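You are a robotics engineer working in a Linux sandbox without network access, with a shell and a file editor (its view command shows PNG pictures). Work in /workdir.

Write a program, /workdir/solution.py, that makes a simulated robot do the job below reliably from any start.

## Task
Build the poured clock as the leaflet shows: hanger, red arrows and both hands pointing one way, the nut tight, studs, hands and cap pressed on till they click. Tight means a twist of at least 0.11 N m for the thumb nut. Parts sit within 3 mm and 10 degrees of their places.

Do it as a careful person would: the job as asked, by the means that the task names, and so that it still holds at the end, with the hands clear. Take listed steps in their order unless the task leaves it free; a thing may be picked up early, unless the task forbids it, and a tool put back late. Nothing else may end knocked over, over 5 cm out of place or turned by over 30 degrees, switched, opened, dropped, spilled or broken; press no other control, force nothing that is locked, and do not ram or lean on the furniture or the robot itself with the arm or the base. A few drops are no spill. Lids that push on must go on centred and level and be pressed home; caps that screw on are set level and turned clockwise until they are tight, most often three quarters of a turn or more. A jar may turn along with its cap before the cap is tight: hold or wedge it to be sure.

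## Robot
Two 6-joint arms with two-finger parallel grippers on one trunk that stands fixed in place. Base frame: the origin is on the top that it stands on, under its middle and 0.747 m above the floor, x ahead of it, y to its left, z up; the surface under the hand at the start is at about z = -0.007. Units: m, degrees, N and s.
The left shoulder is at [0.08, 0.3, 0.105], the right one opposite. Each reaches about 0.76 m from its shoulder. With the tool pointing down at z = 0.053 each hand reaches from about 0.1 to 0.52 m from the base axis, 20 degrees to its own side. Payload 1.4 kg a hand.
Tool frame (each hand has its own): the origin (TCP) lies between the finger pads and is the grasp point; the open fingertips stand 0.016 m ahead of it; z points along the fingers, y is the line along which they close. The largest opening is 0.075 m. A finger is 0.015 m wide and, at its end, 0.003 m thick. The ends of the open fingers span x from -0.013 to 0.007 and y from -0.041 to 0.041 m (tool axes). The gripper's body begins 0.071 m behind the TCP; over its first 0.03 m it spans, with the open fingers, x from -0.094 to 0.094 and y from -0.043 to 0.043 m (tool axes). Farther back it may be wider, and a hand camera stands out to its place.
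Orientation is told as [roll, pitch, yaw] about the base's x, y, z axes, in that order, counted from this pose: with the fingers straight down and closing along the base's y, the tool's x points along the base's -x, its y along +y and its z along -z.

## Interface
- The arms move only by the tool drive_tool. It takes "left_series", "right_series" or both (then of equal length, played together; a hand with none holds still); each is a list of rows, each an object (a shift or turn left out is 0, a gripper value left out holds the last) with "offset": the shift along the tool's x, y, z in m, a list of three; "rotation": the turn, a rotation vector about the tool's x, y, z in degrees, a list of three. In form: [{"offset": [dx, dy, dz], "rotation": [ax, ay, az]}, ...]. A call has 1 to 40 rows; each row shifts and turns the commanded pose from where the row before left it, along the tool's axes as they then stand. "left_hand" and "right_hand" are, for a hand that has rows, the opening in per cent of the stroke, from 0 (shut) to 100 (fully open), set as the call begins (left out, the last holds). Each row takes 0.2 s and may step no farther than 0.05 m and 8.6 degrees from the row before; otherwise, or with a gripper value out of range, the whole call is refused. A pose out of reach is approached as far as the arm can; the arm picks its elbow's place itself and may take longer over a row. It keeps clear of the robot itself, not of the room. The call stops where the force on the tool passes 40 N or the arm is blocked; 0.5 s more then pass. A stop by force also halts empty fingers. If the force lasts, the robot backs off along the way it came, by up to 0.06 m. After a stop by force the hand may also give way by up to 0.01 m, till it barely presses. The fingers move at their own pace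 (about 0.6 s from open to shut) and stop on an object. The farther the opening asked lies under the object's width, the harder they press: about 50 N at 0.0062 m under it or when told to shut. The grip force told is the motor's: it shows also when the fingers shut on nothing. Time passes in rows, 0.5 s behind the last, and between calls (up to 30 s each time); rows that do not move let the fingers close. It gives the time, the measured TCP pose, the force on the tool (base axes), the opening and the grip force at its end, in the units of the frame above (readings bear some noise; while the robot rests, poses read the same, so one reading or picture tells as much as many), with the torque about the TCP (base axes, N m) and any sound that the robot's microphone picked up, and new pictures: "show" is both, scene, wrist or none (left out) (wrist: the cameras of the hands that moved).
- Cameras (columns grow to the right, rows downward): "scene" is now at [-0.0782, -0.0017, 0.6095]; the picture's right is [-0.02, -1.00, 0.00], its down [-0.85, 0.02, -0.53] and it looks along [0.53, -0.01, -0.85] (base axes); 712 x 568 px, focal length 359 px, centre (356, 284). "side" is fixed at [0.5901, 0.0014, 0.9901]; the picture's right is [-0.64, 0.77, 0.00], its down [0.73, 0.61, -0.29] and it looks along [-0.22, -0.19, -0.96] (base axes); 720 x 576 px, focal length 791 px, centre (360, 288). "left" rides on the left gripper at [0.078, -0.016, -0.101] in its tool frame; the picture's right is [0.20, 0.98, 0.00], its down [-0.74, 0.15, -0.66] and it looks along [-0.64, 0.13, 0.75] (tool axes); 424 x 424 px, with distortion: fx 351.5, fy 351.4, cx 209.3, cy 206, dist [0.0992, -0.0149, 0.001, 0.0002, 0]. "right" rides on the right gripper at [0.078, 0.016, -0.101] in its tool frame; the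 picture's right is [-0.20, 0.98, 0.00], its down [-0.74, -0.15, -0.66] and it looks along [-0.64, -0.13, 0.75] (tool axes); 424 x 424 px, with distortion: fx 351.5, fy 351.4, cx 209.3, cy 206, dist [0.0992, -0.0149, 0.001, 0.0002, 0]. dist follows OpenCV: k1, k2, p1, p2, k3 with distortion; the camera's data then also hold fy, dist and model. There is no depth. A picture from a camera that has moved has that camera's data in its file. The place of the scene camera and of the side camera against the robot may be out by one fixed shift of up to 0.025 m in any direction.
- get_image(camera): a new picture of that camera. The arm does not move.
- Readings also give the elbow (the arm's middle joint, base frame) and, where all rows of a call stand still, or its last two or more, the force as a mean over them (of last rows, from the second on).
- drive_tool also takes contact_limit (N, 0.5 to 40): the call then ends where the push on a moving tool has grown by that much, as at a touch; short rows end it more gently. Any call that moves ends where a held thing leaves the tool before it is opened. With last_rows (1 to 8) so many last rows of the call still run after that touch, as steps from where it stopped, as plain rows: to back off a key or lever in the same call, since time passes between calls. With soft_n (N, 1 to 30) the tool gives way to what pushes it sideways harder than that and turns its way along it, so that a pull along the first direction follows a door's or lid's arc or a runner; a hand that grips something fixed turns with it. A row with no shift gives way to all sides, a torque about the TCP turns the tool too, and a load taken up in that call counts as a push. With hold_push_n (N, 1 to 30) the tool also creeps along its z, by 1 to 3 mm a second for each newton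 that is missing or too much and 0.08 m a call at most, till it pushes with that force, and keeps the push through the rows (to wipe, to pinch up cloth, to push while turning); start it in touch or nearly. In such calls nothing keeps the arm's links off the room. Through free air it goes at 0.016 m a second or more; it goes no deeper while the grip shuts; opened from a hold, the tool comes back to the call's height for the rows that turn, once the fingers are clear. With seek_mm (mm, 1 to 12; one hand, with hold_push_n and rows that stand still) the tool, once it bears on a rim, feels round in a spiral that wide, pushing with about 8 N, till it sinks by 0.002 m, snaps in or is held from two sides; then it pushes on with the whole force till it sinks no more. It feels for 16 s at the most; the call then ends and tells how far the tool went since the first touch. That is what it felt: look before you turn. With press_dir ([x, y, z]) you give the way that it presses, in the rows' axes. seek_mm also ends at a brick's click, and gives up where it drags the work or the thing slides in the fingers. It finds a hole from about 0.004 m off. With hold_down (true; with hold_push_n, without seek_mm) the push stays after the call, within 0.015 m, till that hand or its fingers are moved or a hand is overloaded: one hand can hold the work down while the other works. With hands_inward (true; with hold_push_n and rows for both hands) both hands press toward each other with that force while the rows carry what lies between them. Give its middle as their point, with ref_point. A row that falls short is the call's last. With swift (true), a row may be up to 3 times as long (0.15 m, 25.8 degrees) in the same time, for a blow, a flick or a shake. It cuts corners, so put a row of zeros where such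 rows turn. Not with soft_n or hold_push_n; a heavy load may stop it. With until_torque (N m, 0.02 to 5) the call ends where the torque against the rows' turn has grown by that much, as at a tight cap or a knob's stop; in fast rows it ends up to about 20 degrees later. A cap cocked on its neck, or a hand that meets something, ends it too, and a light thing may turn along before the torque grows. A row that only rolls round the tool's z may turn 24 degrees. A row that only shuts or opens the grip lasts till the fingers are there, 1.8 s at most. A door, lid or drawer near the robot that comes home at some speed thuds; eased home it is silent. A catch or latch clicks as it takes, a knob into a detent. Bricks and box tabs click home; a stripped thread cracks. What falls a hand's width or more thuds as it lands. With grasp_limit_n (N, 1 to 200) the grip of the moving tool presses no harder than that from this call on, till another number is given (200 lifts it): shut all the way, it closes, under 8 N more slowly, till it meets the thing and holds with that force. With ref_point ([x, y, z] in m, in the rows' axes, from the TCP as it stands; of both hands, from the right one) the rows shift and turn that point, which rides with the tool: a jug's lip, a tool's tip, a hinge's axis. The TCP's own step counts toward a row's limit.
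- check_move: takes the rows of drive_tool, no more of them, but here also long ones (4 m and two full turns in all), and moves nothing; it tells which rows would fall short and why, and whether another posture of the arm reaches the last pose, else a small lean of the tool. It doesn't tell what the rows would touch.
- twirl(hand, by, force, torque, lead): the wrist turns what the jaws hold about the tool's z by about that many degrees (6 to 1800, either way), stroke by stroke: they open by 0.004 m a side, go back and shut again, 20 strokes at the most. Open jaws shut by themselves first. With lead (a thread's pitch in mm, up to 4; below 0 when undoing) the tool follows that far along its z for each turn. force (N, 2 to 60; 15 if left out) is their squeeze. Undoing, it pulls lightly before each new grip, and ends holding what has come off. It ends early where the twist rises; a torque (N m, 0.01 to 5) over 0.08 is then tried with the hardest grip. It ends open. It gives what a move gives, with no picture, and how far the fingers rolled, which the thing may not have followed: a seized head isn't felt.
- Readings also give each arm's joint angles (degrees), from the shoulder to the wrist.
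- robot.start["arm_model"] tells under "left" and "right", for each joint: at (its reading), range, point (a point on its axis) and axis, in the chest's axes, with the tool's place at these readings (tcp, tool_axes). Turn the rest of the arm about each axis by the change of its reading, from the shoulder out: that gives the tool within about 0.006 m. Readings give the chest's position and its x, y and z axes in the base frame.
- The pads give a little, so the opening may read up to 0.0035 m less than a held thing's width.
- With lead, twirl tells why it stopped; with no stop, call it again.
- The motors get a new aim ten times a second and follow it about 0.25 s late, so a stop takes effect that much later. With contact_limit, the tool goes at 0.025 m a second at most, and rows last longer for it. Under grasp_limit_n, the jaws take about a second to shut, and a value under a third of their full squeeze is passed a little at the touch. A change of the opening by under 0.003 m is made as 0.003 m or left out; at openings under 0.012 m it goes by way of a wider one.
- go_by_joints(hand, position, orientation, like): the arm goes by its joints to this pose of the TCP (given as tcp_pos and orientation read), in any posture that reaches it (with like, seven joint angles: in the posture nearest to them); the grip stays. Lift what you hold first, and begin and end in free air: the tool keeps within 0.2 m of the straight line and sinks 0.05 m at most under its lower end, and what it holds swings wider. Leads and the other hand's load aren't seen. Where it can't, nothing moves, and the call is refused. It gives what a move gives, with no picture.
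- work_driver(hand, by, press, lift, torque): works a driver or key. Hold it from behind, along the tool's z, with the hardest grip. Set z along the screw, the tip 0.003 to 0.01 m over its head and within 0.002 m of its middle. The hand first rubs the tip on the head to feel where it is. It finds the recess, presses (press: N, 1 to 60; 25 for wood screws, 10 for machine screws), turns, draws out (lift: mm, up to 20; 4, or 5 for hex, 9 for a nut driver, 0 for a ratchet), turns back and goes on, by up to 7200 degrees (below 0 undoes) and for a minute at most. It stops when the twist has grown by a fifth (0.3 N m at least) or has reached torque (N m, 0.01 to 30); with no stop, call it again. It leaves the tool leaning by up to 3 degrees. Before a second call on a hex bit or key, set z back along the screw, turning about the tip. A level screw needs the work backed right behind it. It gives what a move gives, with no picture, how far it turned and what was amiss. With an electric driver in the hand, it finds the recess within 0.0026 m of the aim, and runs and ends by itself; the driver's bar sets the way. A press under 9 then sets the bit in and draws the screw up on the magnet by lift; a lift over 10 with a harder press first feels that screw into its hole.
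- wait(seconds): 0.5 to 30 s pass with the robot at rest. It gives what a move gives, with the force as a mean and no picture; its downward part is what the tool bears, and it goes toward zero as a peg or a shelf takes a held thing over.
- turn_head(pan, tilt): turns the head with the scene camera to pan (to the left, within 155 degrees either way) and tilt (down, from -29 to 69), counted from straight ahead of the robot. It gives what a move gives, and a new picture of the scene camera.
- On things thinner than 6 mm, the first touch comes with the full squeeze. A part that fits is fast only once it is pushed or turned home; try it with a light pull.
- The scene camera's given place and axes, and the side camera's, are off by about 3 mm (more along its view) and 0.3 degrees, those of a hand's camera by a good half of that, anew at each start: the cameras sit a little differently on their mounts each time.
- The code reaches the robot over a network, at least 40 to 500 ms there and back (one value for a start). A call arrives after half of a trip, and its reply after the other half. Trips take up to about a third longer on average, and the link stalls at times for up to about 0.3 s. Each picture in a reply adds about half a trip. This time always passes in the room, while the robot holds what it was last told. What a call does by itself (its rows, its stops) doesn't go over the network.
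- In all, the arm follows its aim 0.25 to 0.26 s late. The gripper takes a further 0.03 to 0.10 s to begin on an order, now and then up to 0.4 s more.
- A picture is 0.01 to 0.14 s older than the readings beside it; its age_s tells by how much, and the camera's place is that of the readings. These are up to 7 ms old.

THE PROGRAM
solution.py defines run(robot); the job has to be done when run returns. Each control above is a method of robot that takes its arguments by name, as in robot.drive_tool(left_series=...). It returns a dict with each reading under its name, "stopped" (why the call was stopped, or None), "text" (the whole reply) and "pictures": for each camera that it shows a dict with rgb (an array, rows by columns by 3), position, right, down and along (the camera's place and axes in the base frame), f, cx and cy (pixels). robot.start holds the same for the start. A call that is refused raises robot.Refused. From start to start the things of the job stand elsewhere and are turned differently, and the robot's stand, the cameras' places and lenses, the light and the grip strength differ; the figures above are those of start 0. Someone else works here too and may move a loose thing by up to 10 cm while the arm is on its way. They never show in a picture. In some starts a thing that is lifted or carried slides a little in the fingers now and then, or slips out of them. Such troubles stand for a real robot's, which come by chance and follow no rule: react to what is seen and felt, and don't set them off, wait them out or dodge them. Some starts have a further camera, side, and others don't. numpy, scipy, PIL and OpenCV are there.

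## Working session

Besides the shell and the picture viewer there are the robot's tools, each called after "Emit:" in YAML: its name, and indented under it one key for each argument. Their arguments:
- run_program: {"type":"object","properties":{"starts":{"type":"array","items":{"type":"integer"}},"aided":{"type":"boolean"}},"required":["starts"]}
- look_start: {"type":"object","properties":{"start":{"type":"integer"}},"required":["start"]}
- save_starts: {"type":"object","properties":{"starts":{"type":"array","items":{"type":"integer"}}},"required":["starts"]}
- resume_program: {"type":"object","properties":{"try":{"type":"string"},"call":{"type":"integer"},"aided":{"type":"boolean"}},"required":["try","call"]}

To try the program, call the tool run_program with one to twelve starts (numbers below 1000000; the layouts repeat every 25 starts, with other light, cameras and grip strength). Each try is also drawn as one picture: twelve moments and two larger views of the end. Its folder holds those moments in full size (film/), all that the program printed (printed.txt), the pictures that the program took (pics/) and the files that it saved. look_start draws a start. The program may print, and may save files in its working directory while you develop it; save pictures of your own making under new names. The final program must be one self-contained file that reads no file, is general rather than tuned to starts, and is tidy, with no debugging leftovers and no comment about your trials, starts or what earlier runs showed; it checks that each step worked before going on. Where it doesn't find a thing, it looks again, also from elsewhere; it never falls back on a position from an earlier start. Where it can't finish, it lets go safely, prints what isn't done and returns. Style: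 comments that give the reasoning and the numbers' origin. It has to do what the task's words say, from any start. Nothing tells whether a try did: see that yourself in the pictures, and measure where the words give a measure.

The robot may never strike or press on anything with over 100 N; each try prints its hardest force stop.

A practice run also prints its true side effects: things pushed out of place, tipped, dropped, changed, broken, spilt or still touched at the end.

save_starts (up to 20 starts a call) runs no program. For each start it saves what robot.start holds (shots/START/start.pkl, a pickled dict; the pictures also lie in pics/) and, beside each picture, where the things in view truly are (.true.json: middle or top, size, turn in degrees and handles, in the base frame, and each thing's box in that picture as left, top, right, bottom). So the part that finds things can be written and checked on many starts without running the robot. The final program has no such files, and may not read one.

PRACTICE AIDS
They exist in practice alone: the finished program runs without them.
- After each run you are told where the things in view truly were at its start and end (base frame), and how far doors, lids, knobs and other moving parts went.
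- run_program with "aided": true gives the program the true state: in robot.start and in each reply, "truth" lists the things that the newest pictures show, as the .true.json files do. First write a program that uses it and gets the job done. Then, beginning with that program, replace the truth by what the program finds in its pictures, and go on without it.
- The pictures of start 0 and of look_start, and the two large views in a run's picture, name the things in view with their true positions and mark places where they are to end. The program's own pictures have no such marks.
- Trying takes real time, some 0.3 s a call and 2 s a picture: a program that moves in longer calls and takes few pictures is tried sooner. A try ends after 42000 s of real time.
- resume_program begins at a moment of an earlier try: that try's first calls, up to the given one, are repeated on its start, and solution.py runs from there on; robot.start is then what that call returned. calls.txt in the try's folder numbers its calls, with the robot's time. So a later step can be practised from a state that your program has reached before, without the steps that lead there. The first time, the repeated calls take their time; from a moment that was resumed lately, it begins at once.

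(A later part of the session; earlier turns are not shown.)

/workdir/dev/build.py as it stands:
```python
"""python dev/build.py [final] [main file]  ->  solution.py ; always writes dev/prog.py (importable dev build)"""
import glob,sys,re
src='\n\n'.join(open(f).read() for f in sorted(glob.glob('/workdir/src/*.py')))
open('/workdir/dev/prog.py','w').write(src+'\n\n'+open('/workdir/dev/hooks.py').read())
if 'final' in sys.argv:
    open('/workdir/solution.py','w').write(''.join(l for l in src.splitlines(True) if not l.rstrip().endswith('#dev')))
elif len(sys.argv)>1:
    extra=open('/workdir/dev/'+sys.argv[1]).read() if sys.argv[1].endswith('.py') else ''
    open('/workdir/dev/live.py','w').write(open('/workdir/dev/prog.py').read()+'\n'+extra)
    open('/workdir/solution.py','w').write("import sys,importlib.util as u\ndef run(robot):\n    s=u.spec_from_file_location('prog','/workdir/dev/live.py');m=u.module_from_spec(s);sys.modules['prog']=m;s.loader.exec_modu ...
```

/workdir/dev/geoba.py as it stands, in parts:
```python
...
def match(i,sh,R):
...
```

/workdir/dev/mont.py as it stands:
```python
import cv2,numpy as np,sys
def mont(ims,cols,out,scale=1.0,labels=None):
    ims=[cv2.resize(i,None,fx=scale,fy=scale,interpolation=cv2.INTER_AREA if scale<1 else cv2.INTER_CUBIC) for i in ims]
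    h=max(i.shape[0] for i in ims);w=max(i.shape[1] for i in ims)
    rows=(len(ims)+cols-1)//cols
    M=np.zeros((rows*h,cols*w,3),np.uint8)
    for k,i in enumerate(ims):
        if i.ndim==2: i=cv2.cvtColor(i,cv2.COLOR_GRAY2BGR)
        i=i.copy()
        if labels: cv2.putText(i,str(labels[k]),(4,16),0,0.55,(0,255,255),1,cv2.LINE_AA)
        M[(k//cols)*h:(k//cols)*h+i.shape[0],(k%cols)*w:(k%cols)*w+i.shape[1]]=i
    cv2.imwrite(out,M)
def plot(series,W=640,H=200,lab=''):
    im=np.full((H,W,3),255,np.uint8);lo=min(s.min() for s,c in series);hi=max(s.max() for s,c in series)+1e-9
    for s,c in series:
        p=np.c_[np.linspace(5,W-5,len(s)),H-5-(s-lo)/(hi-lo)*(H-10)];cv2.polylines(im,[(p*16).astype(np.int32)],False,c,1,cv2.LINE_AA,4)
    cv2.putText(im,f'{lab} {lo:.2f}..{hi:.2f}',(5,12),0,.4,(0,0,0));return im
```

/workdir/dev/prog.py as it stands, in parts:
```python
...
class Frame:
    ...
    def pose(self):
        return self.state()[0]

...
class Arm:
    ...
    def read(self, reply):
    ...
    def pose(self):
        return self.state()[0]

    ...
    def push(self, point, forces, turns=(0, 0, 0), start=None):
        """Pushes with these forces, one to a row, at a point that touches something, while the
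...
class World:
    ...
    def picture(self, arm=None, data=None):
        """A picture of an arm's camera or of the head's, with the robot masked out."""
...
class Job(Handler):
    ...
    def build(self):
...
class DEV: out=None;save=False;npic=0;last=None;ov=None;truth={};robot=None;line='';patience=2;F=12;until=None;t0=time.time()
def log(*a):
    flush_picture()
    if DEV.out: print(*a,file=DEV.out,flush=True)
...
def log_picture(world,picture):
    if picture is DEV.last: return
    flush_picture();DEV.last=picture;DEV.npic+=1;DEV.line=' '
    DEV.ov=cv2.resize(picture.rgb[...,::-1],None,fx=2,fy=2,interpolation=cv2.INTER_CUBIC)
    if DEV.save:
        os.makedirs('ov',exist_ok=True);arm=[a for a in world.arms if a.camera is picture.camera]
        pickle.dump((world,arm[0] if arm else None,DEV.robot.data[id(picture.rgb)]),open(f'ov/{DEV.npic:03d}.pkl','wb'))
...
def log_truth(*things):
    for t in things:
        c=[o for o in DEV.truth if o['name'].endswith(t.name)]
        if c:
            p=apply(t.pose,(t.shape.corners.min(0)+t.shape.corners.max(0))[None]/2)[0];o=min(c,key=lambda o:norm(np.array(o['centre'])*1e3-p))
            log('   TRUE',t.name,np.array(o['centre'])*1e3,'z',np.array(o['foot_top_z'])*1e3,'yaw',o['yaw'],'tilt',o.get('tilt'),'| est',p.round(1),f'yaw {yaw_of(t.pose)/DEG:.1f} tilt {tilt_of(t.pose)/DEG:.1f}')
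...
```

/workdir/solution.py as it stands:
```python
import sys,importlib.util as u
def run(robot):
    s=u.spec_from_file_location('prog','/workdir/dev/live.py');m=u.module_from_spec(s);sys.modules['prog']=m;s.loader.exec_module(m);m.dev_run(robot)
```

```bash
cd /workdir; cat src/d_vision.py
```

```text
# ------------------------------------------------------------------ pictures

def ramp(value, zero, one):
    return np.clip((value - zero) / (one - zero), 0, 1)


def chroma(rgb):
    """Log ratios red/green and blue/green, which shade hardly changes, and log brightness."""
    level = cv2.GaussianBlur(rgb.astype(np.float32), (0, 0), 0.7) + 6
    red, green, blue = np.moveaxis(np.log(level), -1, 0)
    return np.dstack([red - green, blue - green, np.log(level.mean(2))])


def table_colour(rgb):
    """The green top is the reference that takes out a camera's colour cast. A cast trades
    red for blue, so the sum of both ratios still tells green from grey."""
    pixels = chroma(rgb)[::3, ::3].reshape(-1, 3)
    red, blue, light = pixels.T
    green = (abs(red + blue + 0.29) < 0.13) & (abs(red - blue) < 0.55) & (light > 4.2)
    return np.median(pixels[green], 0) if green.mean() > 0.06 else None


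class Picture:
    def __init__(self, data, camera, reference):
        self.rgb, self.camera = data["rgb"], camera
        self.size = np.array(self.rgb.shape[1::-1])
        self.focal = np.array([data["f"], data.get("fy", data["f"])])
        self.centre = np.array([data["cx"], data["cy"]])
        self.lens = np.array(data.get("dist", np.zeros(5)), float)
        self.clear = np.ones(self.rgb.shape[:2], np.uint8)      # 0 where the robot is in the way
        # The square root evens out the grain; colour counts half as much again as brightness.
        root = np.sqrt(self.rgb.astype(np.float32) + 4)
        self.tone = 1.5 * root - 0.5 * root.mean(2, keepdims=True)
        self.layers = {0: np.dstack([*self.classes(reference), *self.edge_field()])}

    def classes(self, reference):
        """Membership of each colour class; the limits lie midway between the kit's colours."""
        red, blue, light = np.moveaxis(chroma(self.rgb) - np.float32(reference), -1, 0)
        neutral = np.hypot(red - 0.12, blue - 0.15)
        return [ramp(np.hypot(red, blue), 0.12, 0.06),
                ramp(neutral, 0.11, 0.05) * ramp(light, -0.55, -0.25),
                ramp(neutral, 0.2, 0.12) * ramp(light, -0.25, -0.55),
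                ramp(np.hypot(red - 0.13, blue - 0.07), 0.12, 0.06) * ramp(light, -0.45, -0.1),
                ramp(red - blue, 0.35, 0.5) * ramp(red, 0.8, 0.6) * ramp(blue, -0.65, -0.45),
                ramp(-blue - 0.5 * red, 0.15, 0.3) * ramp(red, 0.75, 0.6),
                ramp(red, 0.5, 0.8) * ramp(blue, -0.35, -0.15) * ramp(red - blue, 0.2, 0.45),
                ramp(np.maximum(blue - 0.05, -red), 0.18, 0.35)]

    def edge_field(self):
        """Thin edges as vectors of twice their angle: blurred, lines stay and texture cancels."""
        smooth = cv2.GaussianBlur(self.tone, (0, 0), 0.9)
        dx, dy = cv2.Sobel(smooth, -1, 1, 0) / 8, cv2.Sobel(smooth, -1, 0, 1) / 8
        cosine, sine = (dx * dx - dy * dy).sum(2), 2 * (dx * dy).sum(2)
        power = np.hypot(cosine, sine) + 1e-9
        strength = np.sqrt(power)
        weight = ramp(strength, 0.06, 0.25) * ramp(
            strength / cv2.dilate(strength, np.ones((3, 3))), 0.6, 1.0) / power
        return cosine * weight, sine * weight

    def patches(self, thing):
        """Centres and areas of the patches that have the thing's colour."""
        member = self.layers[0][..., int(thing.shape.spots[0, 3])] * self.clear
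        _, labels, _, centres = cv2.connectedComponentsWithStats(
            cv2.morphologyEx(np.uint8(member > 0.3), cv2.MORPH_CLOSE, np.ones((3, 3))))
        areas = np.bincount(labels.ravel(), member.ravel())
        keep = np.flatnonzero(areas[1:] > 1.5) + 1
        return centres[keep], areas[keep]

    def project(self, points):
        """Pixels of points in camera axes; those behind it land far outside."""
        flat = points[..., :2] / np.maximum(points[..., 2:], 1e-3)
        r2 = np.minimum((flat ** 2).sum(-1, keepdims=True), 2)
        k1, k2, p1, p2, _ = self.lens
        skew = np.clip(2 * flat @ [[p2], [p1]], -0.1, 0.1)
        return (flat * (1 + k1 * r2 + k2 * r2 ** 2 + skew) + r2 * [p2, p1]) * self.focal + self.centre

    def on_level(self, pixels, z):
        """Where the pixels' rays meet a level plane, in base axes."""
        flat = cv2.undistortPoints(((pixels - self.centre) / self.focal)[:, None], np.eye(3),
                                   self.lens)[:, 0]
        pose = self.camera.pose
        rays = np.c_[flat, np.ones(len(flat))] @ pose[:3, :3].T
        return pose[:3, 3] + rays * ((z - pose[2, 3]) / np.minimum(rays[:, 2:], -1e-3))

    def shows(self, pixels, masked=True):
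        inside = ((pixels > 3) & (pixels < self.size - 4)).all(-1)
        if not masked:
            return inside
        cell = np.where(inside[..., None], pixels + 0.5, 0).astype(int)
        return inside & (self.clear[cell[..., 1], cell[..., 0]] > 0)

    def sample(self, pixels, layer, blur):
        """Values of the colour classes (0 to 7) or of the edge field (8, 9), blurred."""
        if blur not in self.layers:
            full = self.layers[0] * self.clear[..., None]
            small = full if blur < 3 else cv2.blur(full, (3, 3))[::2, ::2]
            self.layers[blur] = cv2.GaussianBlur(small, (0, 0), blur if blur < 3 else blur / 2)
        inside = self.shows(pixels, False)
        cell = np.where(inside[..., None], pixels / (1 if blur < 3 else 2) + 0.5, 0).astype(int)
        return self.layers[blur][cell[..., 1], cell[..., 0], layer] * inside

    def along_edge(self, pixels, normals, blur):
        """How much edge there is at the pixels that runs across the normals."""
        nx, ny = normals.T
        return (self.sample(pixels, 8, blur) * (nx * nx - ny * ny)
                + self.sample(pixels, 9, blur) * 2 * nx * ny)

    def colour_match(self, poses, spots, blur):
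        pixels = self.project(apply(poses, spots[:, :3]))
        return self.sample(pixels, spots[:, 3].astype(int), blur) @ spots[:, 4]

    def nearest_edges(self, pixels, normals, reach):
        """For each pixel the offset along its normal to a near, strong edge, and its strength."""
        steps = np.arange(-reach - 1.5, reach + 1.6, 0.5)
        line = pixels[:, None] + steps[:, None] * normals[:, None]
        tone = sum(cv2.remap(self.tone, np.float32(line + k * normals[:, None, ::-1] * [-1, 1]),
                             None, cv2.INTER_CUBIC, borderMode=cv2.BORDER_REPLICATE)
                   for k in (-1, 0, 1))
        # The square root would draw an edge to its dark side, so it is undone to locate one.
        contrast, slope = (norm(t[:, 3:-1] - t[:, 1:-3] + (t[:, 4:] - t[:, :-4]) / 2, axis=2) / 6
                           for t in (tone, tone ** 2))
        before, here, after = slope[:, :-2], slope[:, 1:-1], slope[:, 2:]
        contrast, steps = contrast[:, 1:-1], steps[3:-3]
        peak = (here >= before) & (here > after) & (contrast > 0.2)
        merit = peak * np.minimum(contrast, 1.5) * np.exp(-0.5 * (steps / (0.6 * reach)) ** 2)
        best = np.arange(len(pixels)), merit.argmax(1)
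        curve = np.minimum(before[best] - 2 * here[best] + after[best], -1e-6)
        offset = steps[best[1]] + peak[best] * 0.25 * (before[best] - after[best]) / curve
        return offset, np.minimum(contrast[best], 1) * peak[best]


def hidden(points, eye, things):
    """Which points (base axes) the things' solids hide from the eye."""
    out = np.zeros(len(points), bool)
    rays = points - eye
    rays /= norm(rays, axis=1, keepdims=True)
    for thing, pose in things.items():
        size = norm(thing.shape.corners, axis=1).max()
        near = np.flatnonzero(norm(np.cross(rays, pose[:3, 3] - eye), axis=1) < size)
        ends = apply(inv(pose), np.r_[points[near], [eye]])
        for planes, _ in thing.shape.solids if len(near) else []:
            height = ends @ planes[:, :3].T + planes[:, 3] + 0.15
            start, end = height[:-1], height[-1]
            cut = start / (start - end + 1e-9)
            enter = np.where(start > 0, np.where(end > 0, 9, cut), 0).max(1)
            leave = np.where(end > 0, np.where(start > 0, -9, cut), 1).min(1)
            out[near] |= enter < leave
    return out


class Outline:
    """The edge points and colour spots of a thing that a picture should show."""

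    def __init__(self, picture, thing, blockers):
        self.picture, self.thing = picture, thing
        pose, eye = thing.pose, picture.camera.pose[:3, 3]
        # A held thing lies partly before the fingers, so their mask won't do for it.
        masked = thing.parent is not picture.camera.parent
        if not masked and thing.shape.solids:
            blockers = {**blockers, thing.parent: thing.parent.pose}
        if len(thing.shape.solids) == 1:
            blockers = {other: place for other, place in blockers.items() if other is not thing}
        edges = thing.shape.edges
        sight = apply(inv(pose), eye[None]) - edges[:, :3]
        left, right = (sight * edges[:, 6:9]).sum(1) > 0, (sight * edges[:, 9:12]).sum(1) > 0
        plain = (sight * (edges[:, 6:9] + edges[:, 9:12])).sum(1) > 0.35 * norm(sight, axis=1)
        edges = edges[(left ^ right) | (plain & (edges[:, 12] > 0))]    # not at a grazing angle
        pixels = picture.project(apply(thing.within(picture.camera), edges[:, :3]))
        # Points closer than 2.5 pixels would tell the same.
        keep = np.unique(np.floor(pixels / 2.5) @ [1, 1e4], return_index=True)[1]
        total = len(keep)
        keep = keep[picture.shows(pixels[keep], masked)]
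        self.edges = edges[keep][~hidden(apply(pose, edges[keep, :3]), eye, blockers)]
        self.share = len(self.edges) / max(total, 1)
        spots = thing.shape.spots[:None if len(self.edges) else 0]
        self.spots = spots[~hidden(apply(pose, spots[:, :3]), eye, blockers)]

    def trace(self, pose):
        """Pixels and normals of the edge points, and the pixels' slopes for the thing's twist."""
        points, project = self.edges[:, :3], self.picture.project
        pixels = project(apply(pose, points))
        along = project(apply(pose, points + 0.01 * self.edges[:, 3:6])) - pixels
        normals = along[:, ::-1] * [1, -1] / (norm(along, axis=1, keepdims=True) + 1e-12)
        slopes = (project(apply(pose @ twist(1e-5 * np.eye(6)), points)) - pixels) / 1e-5
        return pixels, normals, np.moveaxis(slopes, 0, -1)

    def colour_share(self):
        """How well the spots in view have their colours; a half if there are none."""
        pose = self.thing.within(self.picture.camera)
        spots = self.spots[self.picture.shows(self.picture.project(apply(pose, self.spots[:, :3])))]
        return ((self.picture.colour_match(pose, spots, 0) + 0.05)
                / (np.maximum(spots[:, 4], 0).sum() + 0.1))


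def rough_fit(outline, riders, random, span):
    """Where the doubt spans several pixels, tries poses drawn from it against ever less
    blurred edges and colours, within some span (mm and degrees). What rides on the thing
    helps. Gives the change of the mean."""
    picture, thing = outline.picture, outline.thing
    pose, slopes = thing.seen_from(picture.camera)
    cov = slopes @ thing.belief.cov @ slopes.T + np.diag(doubt(0.01, 0.01, 0.01, 0.01) ** 2)
    root = np.linalg.cholesky(inv(inv(cov) + np.diag(doubt(span, 99, 99, span) ** -2)))
    flow = outline.trace(pose)[2].reshape(-1, 6) @ root / np.sqrt(len(outline.edges))
    _, sizes, modes = np.linalg.svd(flow, full_matrices=False)
    if sizes[0] < 1.2:
        return 0
    modes = modes @ root.T
    points, normals, spots = [], [], []
    parts = [outline] + [rider for rider in riders if len(rider.edges)]
    for part in parts:
        local = part.thing.within(thing)
        points.append(apply(local, part.edges[:, :3]))
        normals.append(part.trace(pose @ local)[1])
        spots.append(np.c_[apply(local, part.spots[:, :3]), part.spots[:, 3:]])
    points, normals, spots = (np.concatenate(a) for a in (points, normals, spots))
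    some = random.permutation(len(points))[:160]
    count = int(np.clip(40 * np.prod(np.hypot(1, sizes / 6)), 300, 2500))
    draws = random.normal(0, 1.3, (count, 6))
    draws[0] = 0
    for blur in (7, 4, 4, 2, 2, 1)[0 if sizes[0] > 12 else 2 if sizes[0] > 4 else 3:]:
        poses = pose @ twist(draws @ modes)
        pixels = picture.project(apply(poses, points[some]))
        merit = (picture.along_edge(pixels, normals[some], blur).mean(1) * (1 + 1.2 * blur)
                 + picture.colour_match(poses, spots, blur) / (1 + len(parts))
                 - 0.004 * (draws ** 2).sum(1))
        best = draws[np.argsort(-merit)[:count // 30]]
        nudge = random.normal(0, 1, (count // 2, 6)) / np.hypot(1.5, sizes / (0.5 * blur))
        draws = np.r_[best, np.resize(best, nudge.shape) + nudge]
    return thing.belief.cov @ slopes.T @ inv(cov) @ (best[0] @ modes)


def fine_fit(outline, prior):
    """Pulls the outline onto the picture's edges, as an iterated Kalman update from the mean
    prior. Gives the share of the points that then lie on an edge."""
    picture, thing, belief = outline.picture, outline.thing, outline.thing.belief
    for reach in (4, 3, 2, 1.5):
        pose, slopes = thing.seen_from(picture.camera)
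        pixels, normals, flow = outline.trace(pose)
        offsets, strength = picture.nearest_edges(pixels, normals, reach)
        found = pixels + offsets[:, None] * normals
        strength = strength * (picture.along_edge(found, normals, 0) >= 0)
        rows = np.einsum("nk,nkj->nj", normals, flow)
        misses = offsets + rows @ slopes @ (belief.mean - prior)
        # Blur makes a thing look 0.3 pixels bigger or smaller; that is not taken for distance.
        swell = ((pixels - pixels.mean(0)) * normals).sum(1)
        swell *= 0.3 / (swell.std() + abs(swell.mean()) + 1e-6)
        left = offsets
        for _ in range(3):
            # Edges are found within 0.4 pixels, but only some 60 of them err independently.
            weights = strength / (1 + (left / (0.25 * reach)) ** 2) / (1 + len(rows) / 60) / 0.16
            system = np.c_[swell, rows, misses] * np.sqrt(weights)[:, None]
            small = np.linalg.qr(np.r_[system, np.eye(1, 8), np.zeros((7, 8))], mode="r")[1:7, 1:]
            change = belief.gain(small[:, :6] @ slopes) @ small[:, 6]
            left = misses - rows @ slopes @ change
        belief.mean = prior + change
    belief.mean = prior
    belief.update(small[:, :6] @ slopes, small[:, 6])
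    return np.mean((abs(left) < 0.8) & (strength > 0))
```

```bash
cd /workdir; cat dev/ov.py; grep -n "^plan" runs/033_start8/log.txt; cd dev; python ov.py 033_start8 "[158,159,160]" 3 1.0 0,0,424,424 raw; ls ../runs/033_start8/ov | tail -5
```

```text
"""ov.py RUN "pics" [cols] [scale] [x0,y0,x1,y1] [raw]"""
import sys,glob,cv2,pickle,numpy as np
from mont import mont
a=sys.argv;d=sorted(glob.glob(f'/workdir/runs/{a[1]}' if '_' in a[1] else '/workdir/runs/*'))[-1];I=list(eval(a[2]))
if 'raw' in a:
    import prog
    ims=[cv2.resize((255*(pickle.load(open(f'{d}/ov/{i:03d}.pkl','rb'))[2]['rgb'][...,::-1]/255.)**.75).astype(np.uint8),None,fx=2,fy=2,interpolation=cv2.INTER_CUBIC) for i in I]
else: ims=[cv2.imread(f'{d}/ov/{i:03d}.jpg') for i in I]
if len(a)>5 and a[5]!='raw': x0,y0,x1,y1=[2*v for v in eval(a[5])];ims=[i[y0:y1,x0:x1] for i in ims]
mont(ims,int(a[3]) if len(a)>3 else 3,'/workdir/v/a.png',float(a[4]) if len(a)>4 else .6,I)
85:plan movement left lean 4 way 18 tip 0 cost 0.3 pick 0.0 1 stations
125:plan hanger left lean 36 way 0 tip 0 cost 2.4 pick 0.1 1 stations
173:plan rubber washer left lean 20 way 4 tip 0 cost 1.1 pick 0.0 1 stations
224:plan dial right lean 90 way 19 tip 2 cost 4.2 pick 1.8 1 stations
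271:plan steel washer right lean 28 way 12 tip 0 cost 1.3 pick 0.0 1 stations
318:plan thumb nut right lean 28 way 11 tip 0 cost 0.6 pick 0.0 1 stations
522:plan stud right lean 24 way 27 tip 0 cost 1.6 pick 0.6 4 stations
161.pkl
162.jpg
162.pkl
163.jpg
163.pkl
```

View /workdir/v/a.png

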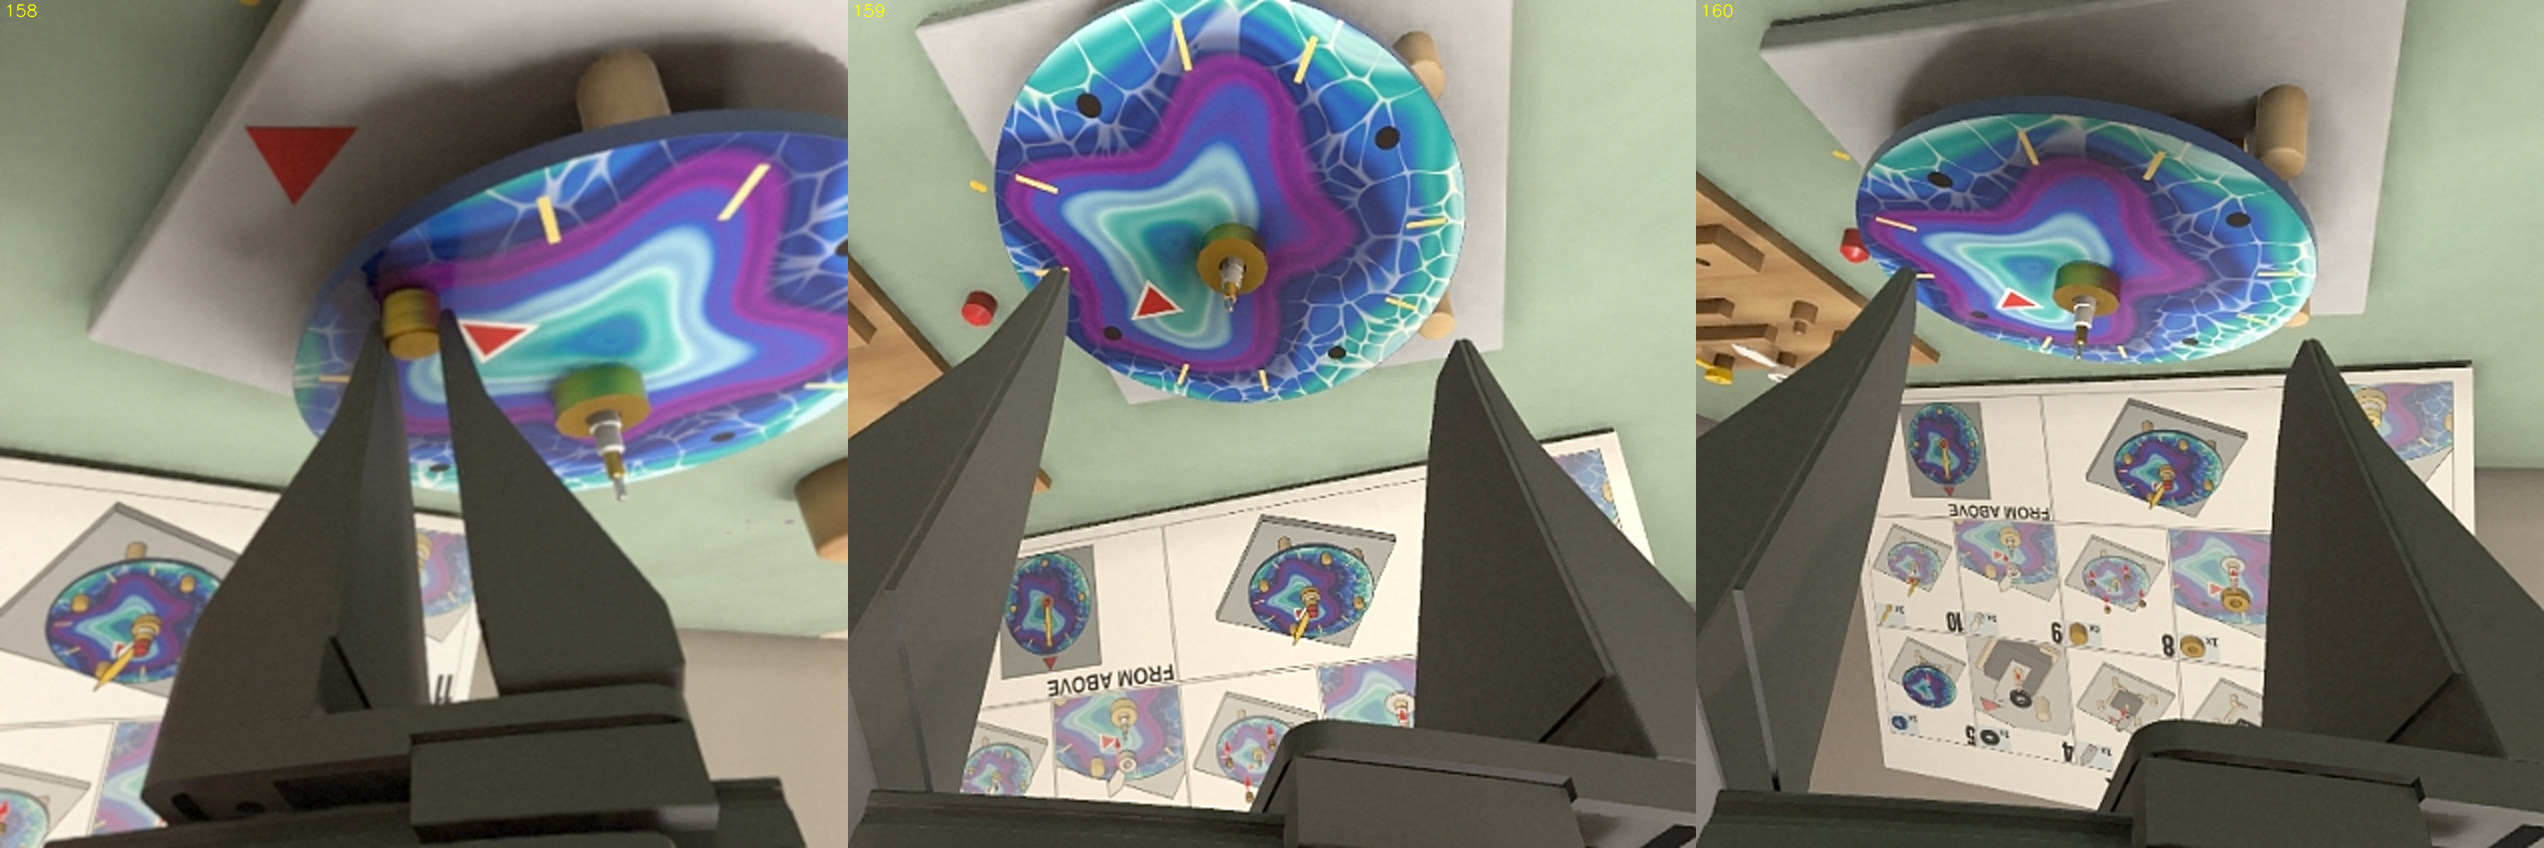

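```bash
cd /workdir; grep -n "snap" runs/02[78]_start*/log.txt | cut -c1-190; cat > dev/m10.py <<'E'
def main(robot,job):
    def press(arm):
        point,start,force=arm.held.pose[:3,3],arm.joints,0
        log_truth(arm.held,job.kit['dial'],job.kit['movement'],job.kit['holder'])
        inward=(job.kit['dial'].pose[:3,3]-point)*[1,1,0]/60
        arm.push(point,np.outer([.5,1,1,1],3.5*inward-[0,0,2]),start=start)
        for harder in (4,8,12,16,19,22,24,26,28,30,32):
            arm.push(point,np.outer(np.linspace(force,harder,3),[0,0,-1])+3.5*inward,start=start);force=harder
            log_picture(job,job.picture(arm));log('force',force);log_truth(arm.held,job.kit['dial'])
            d=[o for o in DEV.truth if 'dial' in o['name']][0]
            if arm.clicked or (d.get('tilt') or 0)>2 or np.ptp(d['foot_top_z'])>0.010: break
        arm.push(point,np.outer(np.linspace(force,0,5),[0,0,-1]),start=start)
        if not arm.clicked: raise SystemError
    job.press=press
    DEV.until='hour hand';DEV.patience=0
    globals()['checkpoint']=lambda j,t:log('==',t,DEV.robot.n)
    job.build()
E
python dev/build.py m10.py; echo "033_start8 367" > dev/resume.txt
```

```text
runs/028_start7/log.txt:162:  c820 r 4r at [329.5  53.1  67.1] lag [-17.7 -23.9 -54.3] F [ 0. -0. 18.] op 13.8   {'heard': 'snap'}
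runs/028_start7/log.txt:250:  c883 l 4r at [332.3  54.7  74.9] lag [-11.9   7.8 -40.8] F [ 2. -1. 18.] op 11.0   {'heard': 'snap, snap'}
```

Emit:
resume_program:
  try: "033_start8"
  call: 367
  aided: true

```text
start 8: the program ran to its end; ended at 607 s after 2 calls; force stops 0; side effects: clock stud2 is still touched; picture: runs/034_start8/film.png
truly, at the start (base frame, m): clock holder middle [0.405, 0.092, 0.012], turned 176.0 degrees; clock movement middle [0.23, 0.154, 0.024], turned 48.0 degrees; steel hanger middle [0.484, -0.106, 0.014], turned -91.0 degrees; rubber washer middle [0.345, -0.104, 0.015], turned 179.0 degrees; poured dial middle [0.446, 0.36, 0.033], turned -112.0 degrees; steel washer middle [0.344, -0.154, 0.014], turned 179.0 degrees; thumb nut middle [0.343, -0.204, 0.017], turned 179.0 degrees; hour stud middle [0.388, -0.297, 0.002], turned 80.0 degrees; hour stud middle [0.255, -0.199, 0.002], turned -146.0 degrees; hour stud middle [0.391, -0.264, 0.002], turned 133.0 degrees; hour stud middle [0.17, 0.034, 0.002], turned 35.0 degrees; hour hand middle [0.501, -0.172, 0.017], turned 89.0 degrees; minute hand middle [0.486, -0.222, 0.017], turned 89.0 degrees; red cap middle [0.416, -0.039, 0.001], turned -144.0 degrees; parts board middle [0.429, -0.166, 0.008], turned -91.0 degrees; leaflet middle [0.677, 0.015, 0.128], turned -88.0 degrees
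truly, at the end (base frame, m): clock holder middle [0.405, 0.092, 0.012], turned 176.0 degrees; clock movement middle [0.406, 0.105, 0.036], turned 177.0 degrees; steel hanger middle [0.404, 0.081, 0.025], turned 173.0 degrees; rubber washer middle [0.406, 0.104, 0.027], turned -164.0 degrees; poured dial middle [0.405, 0.104, 0.031], turned 176.0 degrees; steel washer middle [0.405, 0.105, 0.034], turned -159.0 degrees; thumb nut middle [0.406, 0.105, 0.039], turned -165.0 degrees; hour stud middle [0.255, -0.199, 0.002], turned -146.0 degrees; hour stud middle [0.403, 0.046, 0.061], turned -92.0 degrees; hour stud middle [0.17, 0.034, 0.002], turned 35.0 degrees; hour hand middle [0.501, -0.172, 0.017], turned 89.0 degrees; minute hand middle [0.486, -0.222, 0.017], turned 89.0 degrees; red cap middle [0.416, -0.039, 0.001], turned -144.0 degrees; parts board middle [0.429, -0.166, 0.008], turned -91.0 degrees; leaflet middle [0.677, 0.015, 0.128], turned -88.0 degrees; wooden puck middle [0.446, 0.36, 0.013], turned -152.0 degrees
CRASH ^^^^^^^^^^^^^^^^^^^^^^^^^^^^^^^^^^^^^^
AttributeError: Can't get local object 'main.<locals>.press'
```

```bash
cd /workdir; grep -l "snap" runs/*/log.txt; sed -i 's/job.press=press/Job.press=staticmethod(press)/' dev/m10.py; python dev/build.py m10.py
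```

```text
runs/024_start7/log.txt
runs/025_start7/log.txt
runs/028_start7/log.txt
```

Emit:
resume_program:
  try: "033_start8"
  call: 367
  aided: true

```text
start 8: the program ran to its end; ended at 735 s after 125 calls; force stops 0; side effects: clock dial is still touched; clock stud3 is still touched; picture: runs/035_start8/film.png
truly, at the start (base frame, m): clock holder middle [0.405, 0.092, 0.012], turned 176.0 degrees; clock movement middle [0.23, 0.154, 0.024], turned 48.0 degrees; steel hanger middle [0.484, -0.106, 0.014], turned -91.0 degrees; rubber washer middle [0.345, -0.104, 0.015], turned 179.0 degrees; poured dial middle [0.446, 0.36, 0.033], turned -112.0 degrees; steel washer middle [0.344, -0.154, 0.014], turned 179.0 degrees; thumb nut middle [0.343, -0.204, 0.017], turned 179.0 degrees; hour stud middle [0.388, -0.297, 0.002], turned 80.0 degrees; hour stud middle [0.255, -0.199, 0.002], turned -146.0 degrees; hour stud middle [0.391, -0.264, 0.002], turned 133.0 degrees; hour stud middle [0.17, 0.034, 0.002], turned 35.0 degrees; hour hand middle [0.501, -0.172, 0.017], turned 89.0 degrees; minute hand middle [0.486, -0.222, 0.017], turned 89.0 degrees; red cap middle [0.416, -0.039, 0.001], turned -144.0 degrees; parts board middle [0.429, -0.166, 0.008], turned -91.0 degrees; leaflet middle [0.677, 0.015, 0.128], turned -88.0 degrees
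truly, at the end (base frame, m): clock holder middle [0.405, 0.092, 0.012], turned 176.0 degrees; clock movement middle [0.406, 0.104, 0.036], turned 176.0 degrees; poured dial middle [0.405, 0.104, 0.031], turned 175.0 degrees; steel washer middle [0.405, 0.104, 0.034], turned -160.0 degrees; thumb nut middle [0.406, 0.104, 0.039], turned -165.0 degrees; hour stud middle [0.465, 0.099, 0.036], turned 124.0 degrees; hour stud middle [0.346, 0.109, 0.036], turned -152.0 degrees; hour stud middle [0.4, 0.044, 0.036], turned -91.0 degrees; hour stud middle [0.411, 0.164, 0.037], turned 80.0 degrees; hour hand middle [0.501, -0.172, 0.017], turned 89.0 degrees; minute hand middle [0.486, -0.222, 0.017], turned 89.0 degrees; red cap middle [0.416, -0.039, 0.001], turned -144.0 degrees; wooden puck middle [0.446, 0.36, 0.013], turned -152.0 degrees; leaflet middle [0.677, 0.015, 0.128], turned -88.0 degrees; parts board middle [0.429, -0.166, 0.008], turned -91.0 degrees
CRASH ess
    if not arm.clicked: raise SystemError
                        ^^^^^^^^^^^^^^^^^
SystemError
```

```bash
cd /workdir; dev/G 035_start8 "" "" "" | cut -c1-200; python - <<'E'
import re
L=open('/workdir/runs/035_start8/log.txt').read().split('\n')
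for i,l in enumerate(L):
    if l.startswith('force'):
        c=[x for x in L[:i] if re.match(r'  c\d',x)][-1]
        s=' '.join([l[6:],re.search(r'at (\[.*?\])',c)[1],re.search(r'F (\[.*?\])',c)[1]]+[re.sub(r'yaw \S+|\|.*|TRUE','',x) for x in L[i+1:i+3] if 'TRUE' in x])
        print(re.sub(r'(\d)\.(?=[ \]])',r'\1',re.sub(r'\s+',' ',s)),'SNAP' if 'snap' in c else '')
E
```

```text
== surveyed 367 [1.7 1.6 4.0] ~ [-1.0 -0.4 1.1]
force 4
force 8
force 12
force 16
c385 r 3r at [393 45.3 48.5] lag [-29.8 -19.4 -64.2] F [-2 -4 18] op 10.6 {'heard': 'snap'}
force 19
== put stud 390
plan stud right lean 20 way 6 tip 0 cost 1.2 pick 0 3 stations
in hand [0.51 0.28 0.14 0.2 -0.39 0.2]
== held stud 399 [0.9 1.5 3.7]
c408 r 12r at [343.6 106.8 52.7] lag [-2 -3 -8.1] F [-1 0 2] op 10.6 {'heard': 'snap'} ~ [-0.0 0.1 0.0]
force 4
== put stud 416
plan stud right lean 32 way 0 tip 0 cost 1.6 pick 0 2 stations
in hand [-1.99 -0.18 -0.29 0.03 0.39 0.14]
== held stud 425 [0.6 -0.1 3.1] ~ [0.2 -0.4 1.1]
force 4
force 8
c443 r 3r at [456.3 99.1 46.9] lag [-53.5 -34 -73.2] F [5 3 14] op 10.6 {'heard': 'snap'}
force 12
== put stud 448
plan stud left lean 8 way 29 tip 0 cost 0.8 pick 0 1 stations
in hand [0.74 -0.99 1.63 0.01 0.04 -0.15]
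== held stud 458
route arch 0.12 crowding 0.1 rows 8 [0.6 0.3 2.9] ~ [-0.7 -0.2 3.3] ~ [1.4 0.3 0.1]
force 4
force 8
force 12
force 16
force 19
force 22
force 24
force 26
force 28
force 30
force 32
Traceback (most recent call last):
File "/workdir/dev/live.py", line 2255, in dev_run
try: main(DEV.robot,job)
~~~~^^^^^^^^^^^^^^^
File "/workdir/dev/live.py", line 2277, in main
job.build()
~~~~~~~~~^^
File "/workdir/dev/live.py", line 2184, in build
self.mount(part)
~~~~~~~~~~^^^^^^
File "/workdir/dev/live.py", line 2158, in mount
self.carry(part)
~~~~~~~~~~^^^^^^
File "/workdir/dev/live.py", line 2125, in carry
self.put(arm, station, local)
~~~~~~~~^^^^^^^^^^^^^^^^^^^^^
File "/workdir/dev/live.py", line 1966, in put
self.press(arm)
~~~~~~~~~~^^^^^
File "/workdir/dev/live.py", line 2273, in press
if not arm.clicked: raise SystemError
^^^^^^^^^^^^^^^^^
SystemError

end 492 calls 209 pictures real 258s
4 [394.9 45.7 54.1] [-3 -4 3] stud [399 46 37] z [30 44] tilt 2 dial [405 105 31] z [28 34] tilt 0  
8 [394.5 45.9 53 ] [ 2 -0 12] stud [399 46 37] z [30 44] tilt 2 dial [405 105 31] z [28 34] tilt 0  
12 [393.9 45.9 51.6] [-0 -2 12] stud [399 46 37] z [29 44] tilt 2 dial [405 105 31] z [28 34] tilt 0  
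16 [393.6 46 50.8] [ 1 -3 18] stud [399 46 36] z [29 43] tilt 2 dial [405 105 31] z [28 34] tilt 0  
19 [393 45.3 48.5] [-2 -4 18] stud [399 45 35] z [29 42] tilt 0 dial [405 105 31] z [28 34] tilt 0  SNAP
4 [346.3 106.7 51.8] [-7 -3 3] stud [346 111 36] z [29 43] tilt 0 dial [406 105 31] z [28 34] tilt 0  
4 [458 99.7 51.6] [-0 -3 5] stud [464 100 37] z [30 44] tilt 0 dial [405 105 31] z [28 34] tilt 0  
8 [456.7 99 48.9] [-2 -4 8] stud [464 100 37] z [30 43] tilt 1 dial [405 105 31] z [28 34] tilt 0  
12 [456.3 99.1 46.9] [ 5 3 14] stud [464 100 36] z [29 42] tilt 0 dial [405 105 31] z [28 34] tilt 0  SNAP
4 [408.4 159.4 51.1] [-0 4 4] stud [411 163 37] z [30 44] tilt 1 dial [405 104 31] z [28 34] tilt 0  
8 [408.3 159.5 50.4] [-2 4 8] stud [411 163 37] z [30 44] tilt 1 dial [405 104 31] z [28 34] tilt 0  
12 [408.1 159.5 50 ] [-0 4 12] stud [411 163 37] z [30 44] tilt 1 dial [405 104 31] z [28 34] tilt 0  
16 [408 159.8 49.4] [-1 4 16] stud [411 163 37] z [30 44] tilt 1 dial [405 104 31] z [28 34] tilt 0  
19 [407.8 159.8 49 ] [-2 5 19] stud [411 163 37] z [30 44] tilt 1 dial [405 104 31] z [28 34] tilt 0  
22 [407.9 160 48.8] [ 0 4 23] stud [411 164 37] z [30 43] tilt 1 dial [405 104 31] z [28 34] tilt 1  
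24 [407.8 160.1 48.5] [ 1 4 23] stud [411 164 37] z [30 43] tilt 1 dial [405 104 31] z [28 34] tilt 1  
26 [407.6 160.2 48.3] [-1 4 25] stud [411 164 37] z [30 43] tilt 1 dial [405 104 31] z [28 35] tilt 1  
28 [405.9 160.7 46.6] [-0 3 27] stud [411 164 37] z [30 43] tilt 1 dial [405 104 31] z [28 35] tilt 1  
30 [405.5 161 44.1] [ 0 4 29] stud [411 164 37] z [30 43] tilt 1 dial [405 104 31] z [28 35] tilt 1  
32 [405.4 161 42.9] [ 2 4 30] stud [411 164 36] z [30 43] tilt 1 dial [405 104 31] z [28 35] tilt 1  
```

```bash
cd /workdir; for s in 2 16 8; do echo "--- $s"; dev/G 033_start$s "plan rubber" "held rubber" cpmt "rub" | tail -n 9 | cut -c1-150; done; grep -h -A0 "in hand" runs/033_*/log.txt | wc -l; for s in 2 6 8 16; do grep -E "^plan|in hand" runs/033_start$s/log.txt | sed -E 's/ +/ /g; s/ way.*//' | paste - - ; done | sort -k2,2
```

```text
--- 2
p70:rubb(85 .95 m0.6)
c152 l 2r at [314.9 -58.5 27.7] lag [0.3 0.1 -4] F [-0 1 0] op 34.6
p71:rubb(90 .96 m1.1) miss [1.0 -0.8 0.8]
c154 l 3r at [314.6 -58.1 23.5] lag [0.3 0.5 -0.9] F [0 -2 1] op 21.8 {'grasp_limit_n': 15, 'left_hand': 0}
c155 l 6r at [314.4 -58.6 56.6] lag [1 -1.2 3.8] F [-1 0 -0] op 21.8
p72:rubb(68 .96 m1.5)
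in hand [1.34 0.61 3.99 -0.6 -1.22 0.08]
rubber washer [317 -60 44] yaw -169 tilt 1 | est [314.9 -58.1 46.4] yaw -79 tilt 0.7
== held rubber washer call 156 real 260s
--- 16
p57:rubb(88 .94 m1.4)
c123 l 2r at [368.8 -136.4 26.9] lag [-0.8 0.5 -3.5] F [-0 -0 1] op 35.2
p58:rubb(86 .98 m1.5) miss [0.5 0.4 -0.0]
c125 l 3r at [369.1 -135.7 23.7] lag [-0.3 0.3 -0.2] F [-1 1 -1] op 22.1 {'grasp_limit_n': 15, 'left_hand': 0}
c126 l 6r at [369.2 -136.7 57.3] lag [-1.5 -0.3 3.7] F [-0 1 -2] op 22.1
p59:rubb(66 .94 m1.2)
in hand [1.09 0.82 4.32 0.24 -0.16 0.36]
rubber washer [381 -139 46] yaw -169 tilt 1 | est [371.6 -138.5 49.7] yaw -82.4 tilt 0.3
== held rubber washer call 127 real 175s
--- 8
p64:rubb(89 .98 m0.5)
c138 l 2r at [340.8 -105.6 27.7] lag [0 -0.4 -3.4] F [0 -1 0] op 34.8
p65:rubb(87 .97 m0.9) miss [0.4 -0.7 0.2]
c140 l 3r at [341.1 -104.4 24.9] lag [-0.2 -1.3 -0.8] F [-0 1 -0] op 23.2 {'grasp_limit_n': 15, 'left_hand': 0}
c141 l 6r at [341.7 -105.5 58.5] lag [0.1 0.3 3.3] F [-1 1 -1] op 23.2
p66:rubb(78 .97 m1.2)
in hand [1.92 1.77 3.71 0.4 -0.6 -0.06]
rubber washer [346 -106 49] yaw 179 tilt 0 | est [343.4 -108 50.1] yaw -91.2 tilt 0.5
== held rubber washer call 142 real 186s
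29
plan dial right lean 90	plan steel washer right lean 28
 in hand [ 0.74 -1.26 1.21 0.34 -0.02 0.08]	plan stud right lean 24
 in hand [ 1.34 0.61 3.99 -0.6 -1.22 0.08]	
 in hand [-0.12 0.24 0.11 0.07 -0.59 0.03]	plan rubber washer left lean 12
 in hand [-0.12 0.46 0.91 0.39 -0.35 -0.21]	plan thumb nut right lean 28
 in hand [-0.31 0.61 0.52 -0.11 -0.09 0.42]	plan hanger left lean 28
 in hand [-0.46 -0.98 -1.02 -0.99 0.45 0.09]	
plan hanger left lean 36	 in hand [-0.14 0.71 -0.81 0.29 -0.06 -1.02]
plan hanger right lean 32	 in hand [-0.1 -0.94 0.37 0.01 0.2 0.72]
plan hanger right lean 8	 in hand [ 0.16 0.61 0.79 -0.7 -0.51 -0.29]
plan movement left lean 0	 in hand [ 0.02 0.24 -0.57 -0.07 0.31 -0.1 ]
plan movement left lean 0	plan movement left lean 0
plan movement left lean 4	 in hand [-0.82 -0.11 0.85 0.11 -0.23 0.05]
plan movement right lean 0	 in hand [-1.07 0.19 0.25 -0.48 -0.35 -0.38]
plan rubber washer left lean 20	 in hand [ 1.92 1.77 3.71 0.4 -0.6 -0.06]
plan rubber washer left lean 28	 in hand [ 1.09 0.82 4.32 0.24 -0.16 0.36]
plan rubber washer right lean 4	 in hand [ 1.02 0.89 0.93 0.02 -0.47 0.07]
```

```bash
cd /workdir; python - <<'E'
import re,glob
for f in sorted(glob.glob('runs/033_*/log.txt')+glob.glob('runs/035_*/log.txt')):
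    C=[];k=0
    for l in open(f):
        if l.startswith('plan'): name=l[5:12];k=0
        if re.match(r'  c\d',l):
            C.append(l)
            if 'grasp_limit' in l and k<1:
                k+=1;print(f[5:16],name,*[re.sub(r'\s+',' ',re.search(r'lag (\[.*?\])',c)[1]) for c in C[-3:]])
E
grep -n "^15[234]\b\|^ *15[234]" runs/033_start2/calls.txt | cut -c1-200
```

```text
033_start16 movemen [-1.2 -0.9 -2.2] [-1.2 -1.1 -2.5] [-1.1 -1.1 -2. ]
033_start16 hanger  [-0.9 0.3 -4.2] [-1.1 0.5 -3.5] [-1.4 0.5 -2.9]
033_start16 rubber  [-1.8 -1. -1.2] [-0.8 0.5 -3.5] [-0.3 0.3 -0.2]
033_start2/ movemen [ 0.8 0.7 -1.5] [ 2.7 -0.5 1.5] [ 1.6 -0.1 1. ]
033_start2/ hanger  [-0.1 -2.9 4. ] [-0.4 -1.8 2.1] [-0.4 -1.9 2.2]
033_start2/ rubber  [ 0.1 -0.2 -3.5] [ 0.3 0.1 -4. ] [ 0.3 0.5 -0.9]
033_start6/ movemen [ 0.4 0.1 -1.4] [ 0.3 -0.9 -1.8] [ 0.4 -0.5 -1.8]
033_start6/ hanger  [ 0.4 -0.3 -3.5] [-0.3 0.2 -3.2] [-0.4 0.3 -2.2]
033_start6/ rubber  [ 0.1 0.4 -2.6] [ 0.1 0.1 -1.2] [ 0.2 0.2 -1.2]
033_start8/ movemen [-0. -1. -3.] [-0.2 -0.9 -2. ] [-0.4 -1.2 -1.6]
033_start8/ hanger  [-1.9 -0.1 -3.4] [-0.9 -0.9 0.2] [-0.5 -1.3 -1. ]
033_start8/ rubber  [-0.2 -0.4 -3.1] [ 0. -0.4 -3.4] [-0.2 -1.3 -0.8]
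033_start8/ dial ri [-2.5 1.9 -3. ] [-0.6 1.4 10.4] [-0.8 -0.4 5.6]
033_start8/ steel w [ 0.6 -1.5 -2.5] [ 0.3 -0.6 -1.6] [ 0.3 -0.8 -1.1]
033_start8/ thumb n [-0.6 -0.9 -0.5] [-1.1 -0.5 -0.5] [-1.5 -0.2 0. ]
033_start8/ stud ri [-3.6 1.9 -4.8] [-3.6 0.9 -3.9] [-4.2 0.5 -3.9]
035_start8/ stud ri [-2.7 -1.5 -2.3] [-2.3 -0.6 -2.9] [-2.4 -0.6 -2.5]
035_start8/ stud ri [-3.4 -1.9 -2. ] [-3.5 -1.5 -2.7] [-4. -1.4 -2.2]
035_start8/ stud le [-0.9 1.6 -3.2] [-0.6 0.5 -2. ] [-0.4 0.5 -1.5]
152:152 234.5 s get_image
153:153 237.0 s drive_tool
154:154 239.0 s drive_tool
```

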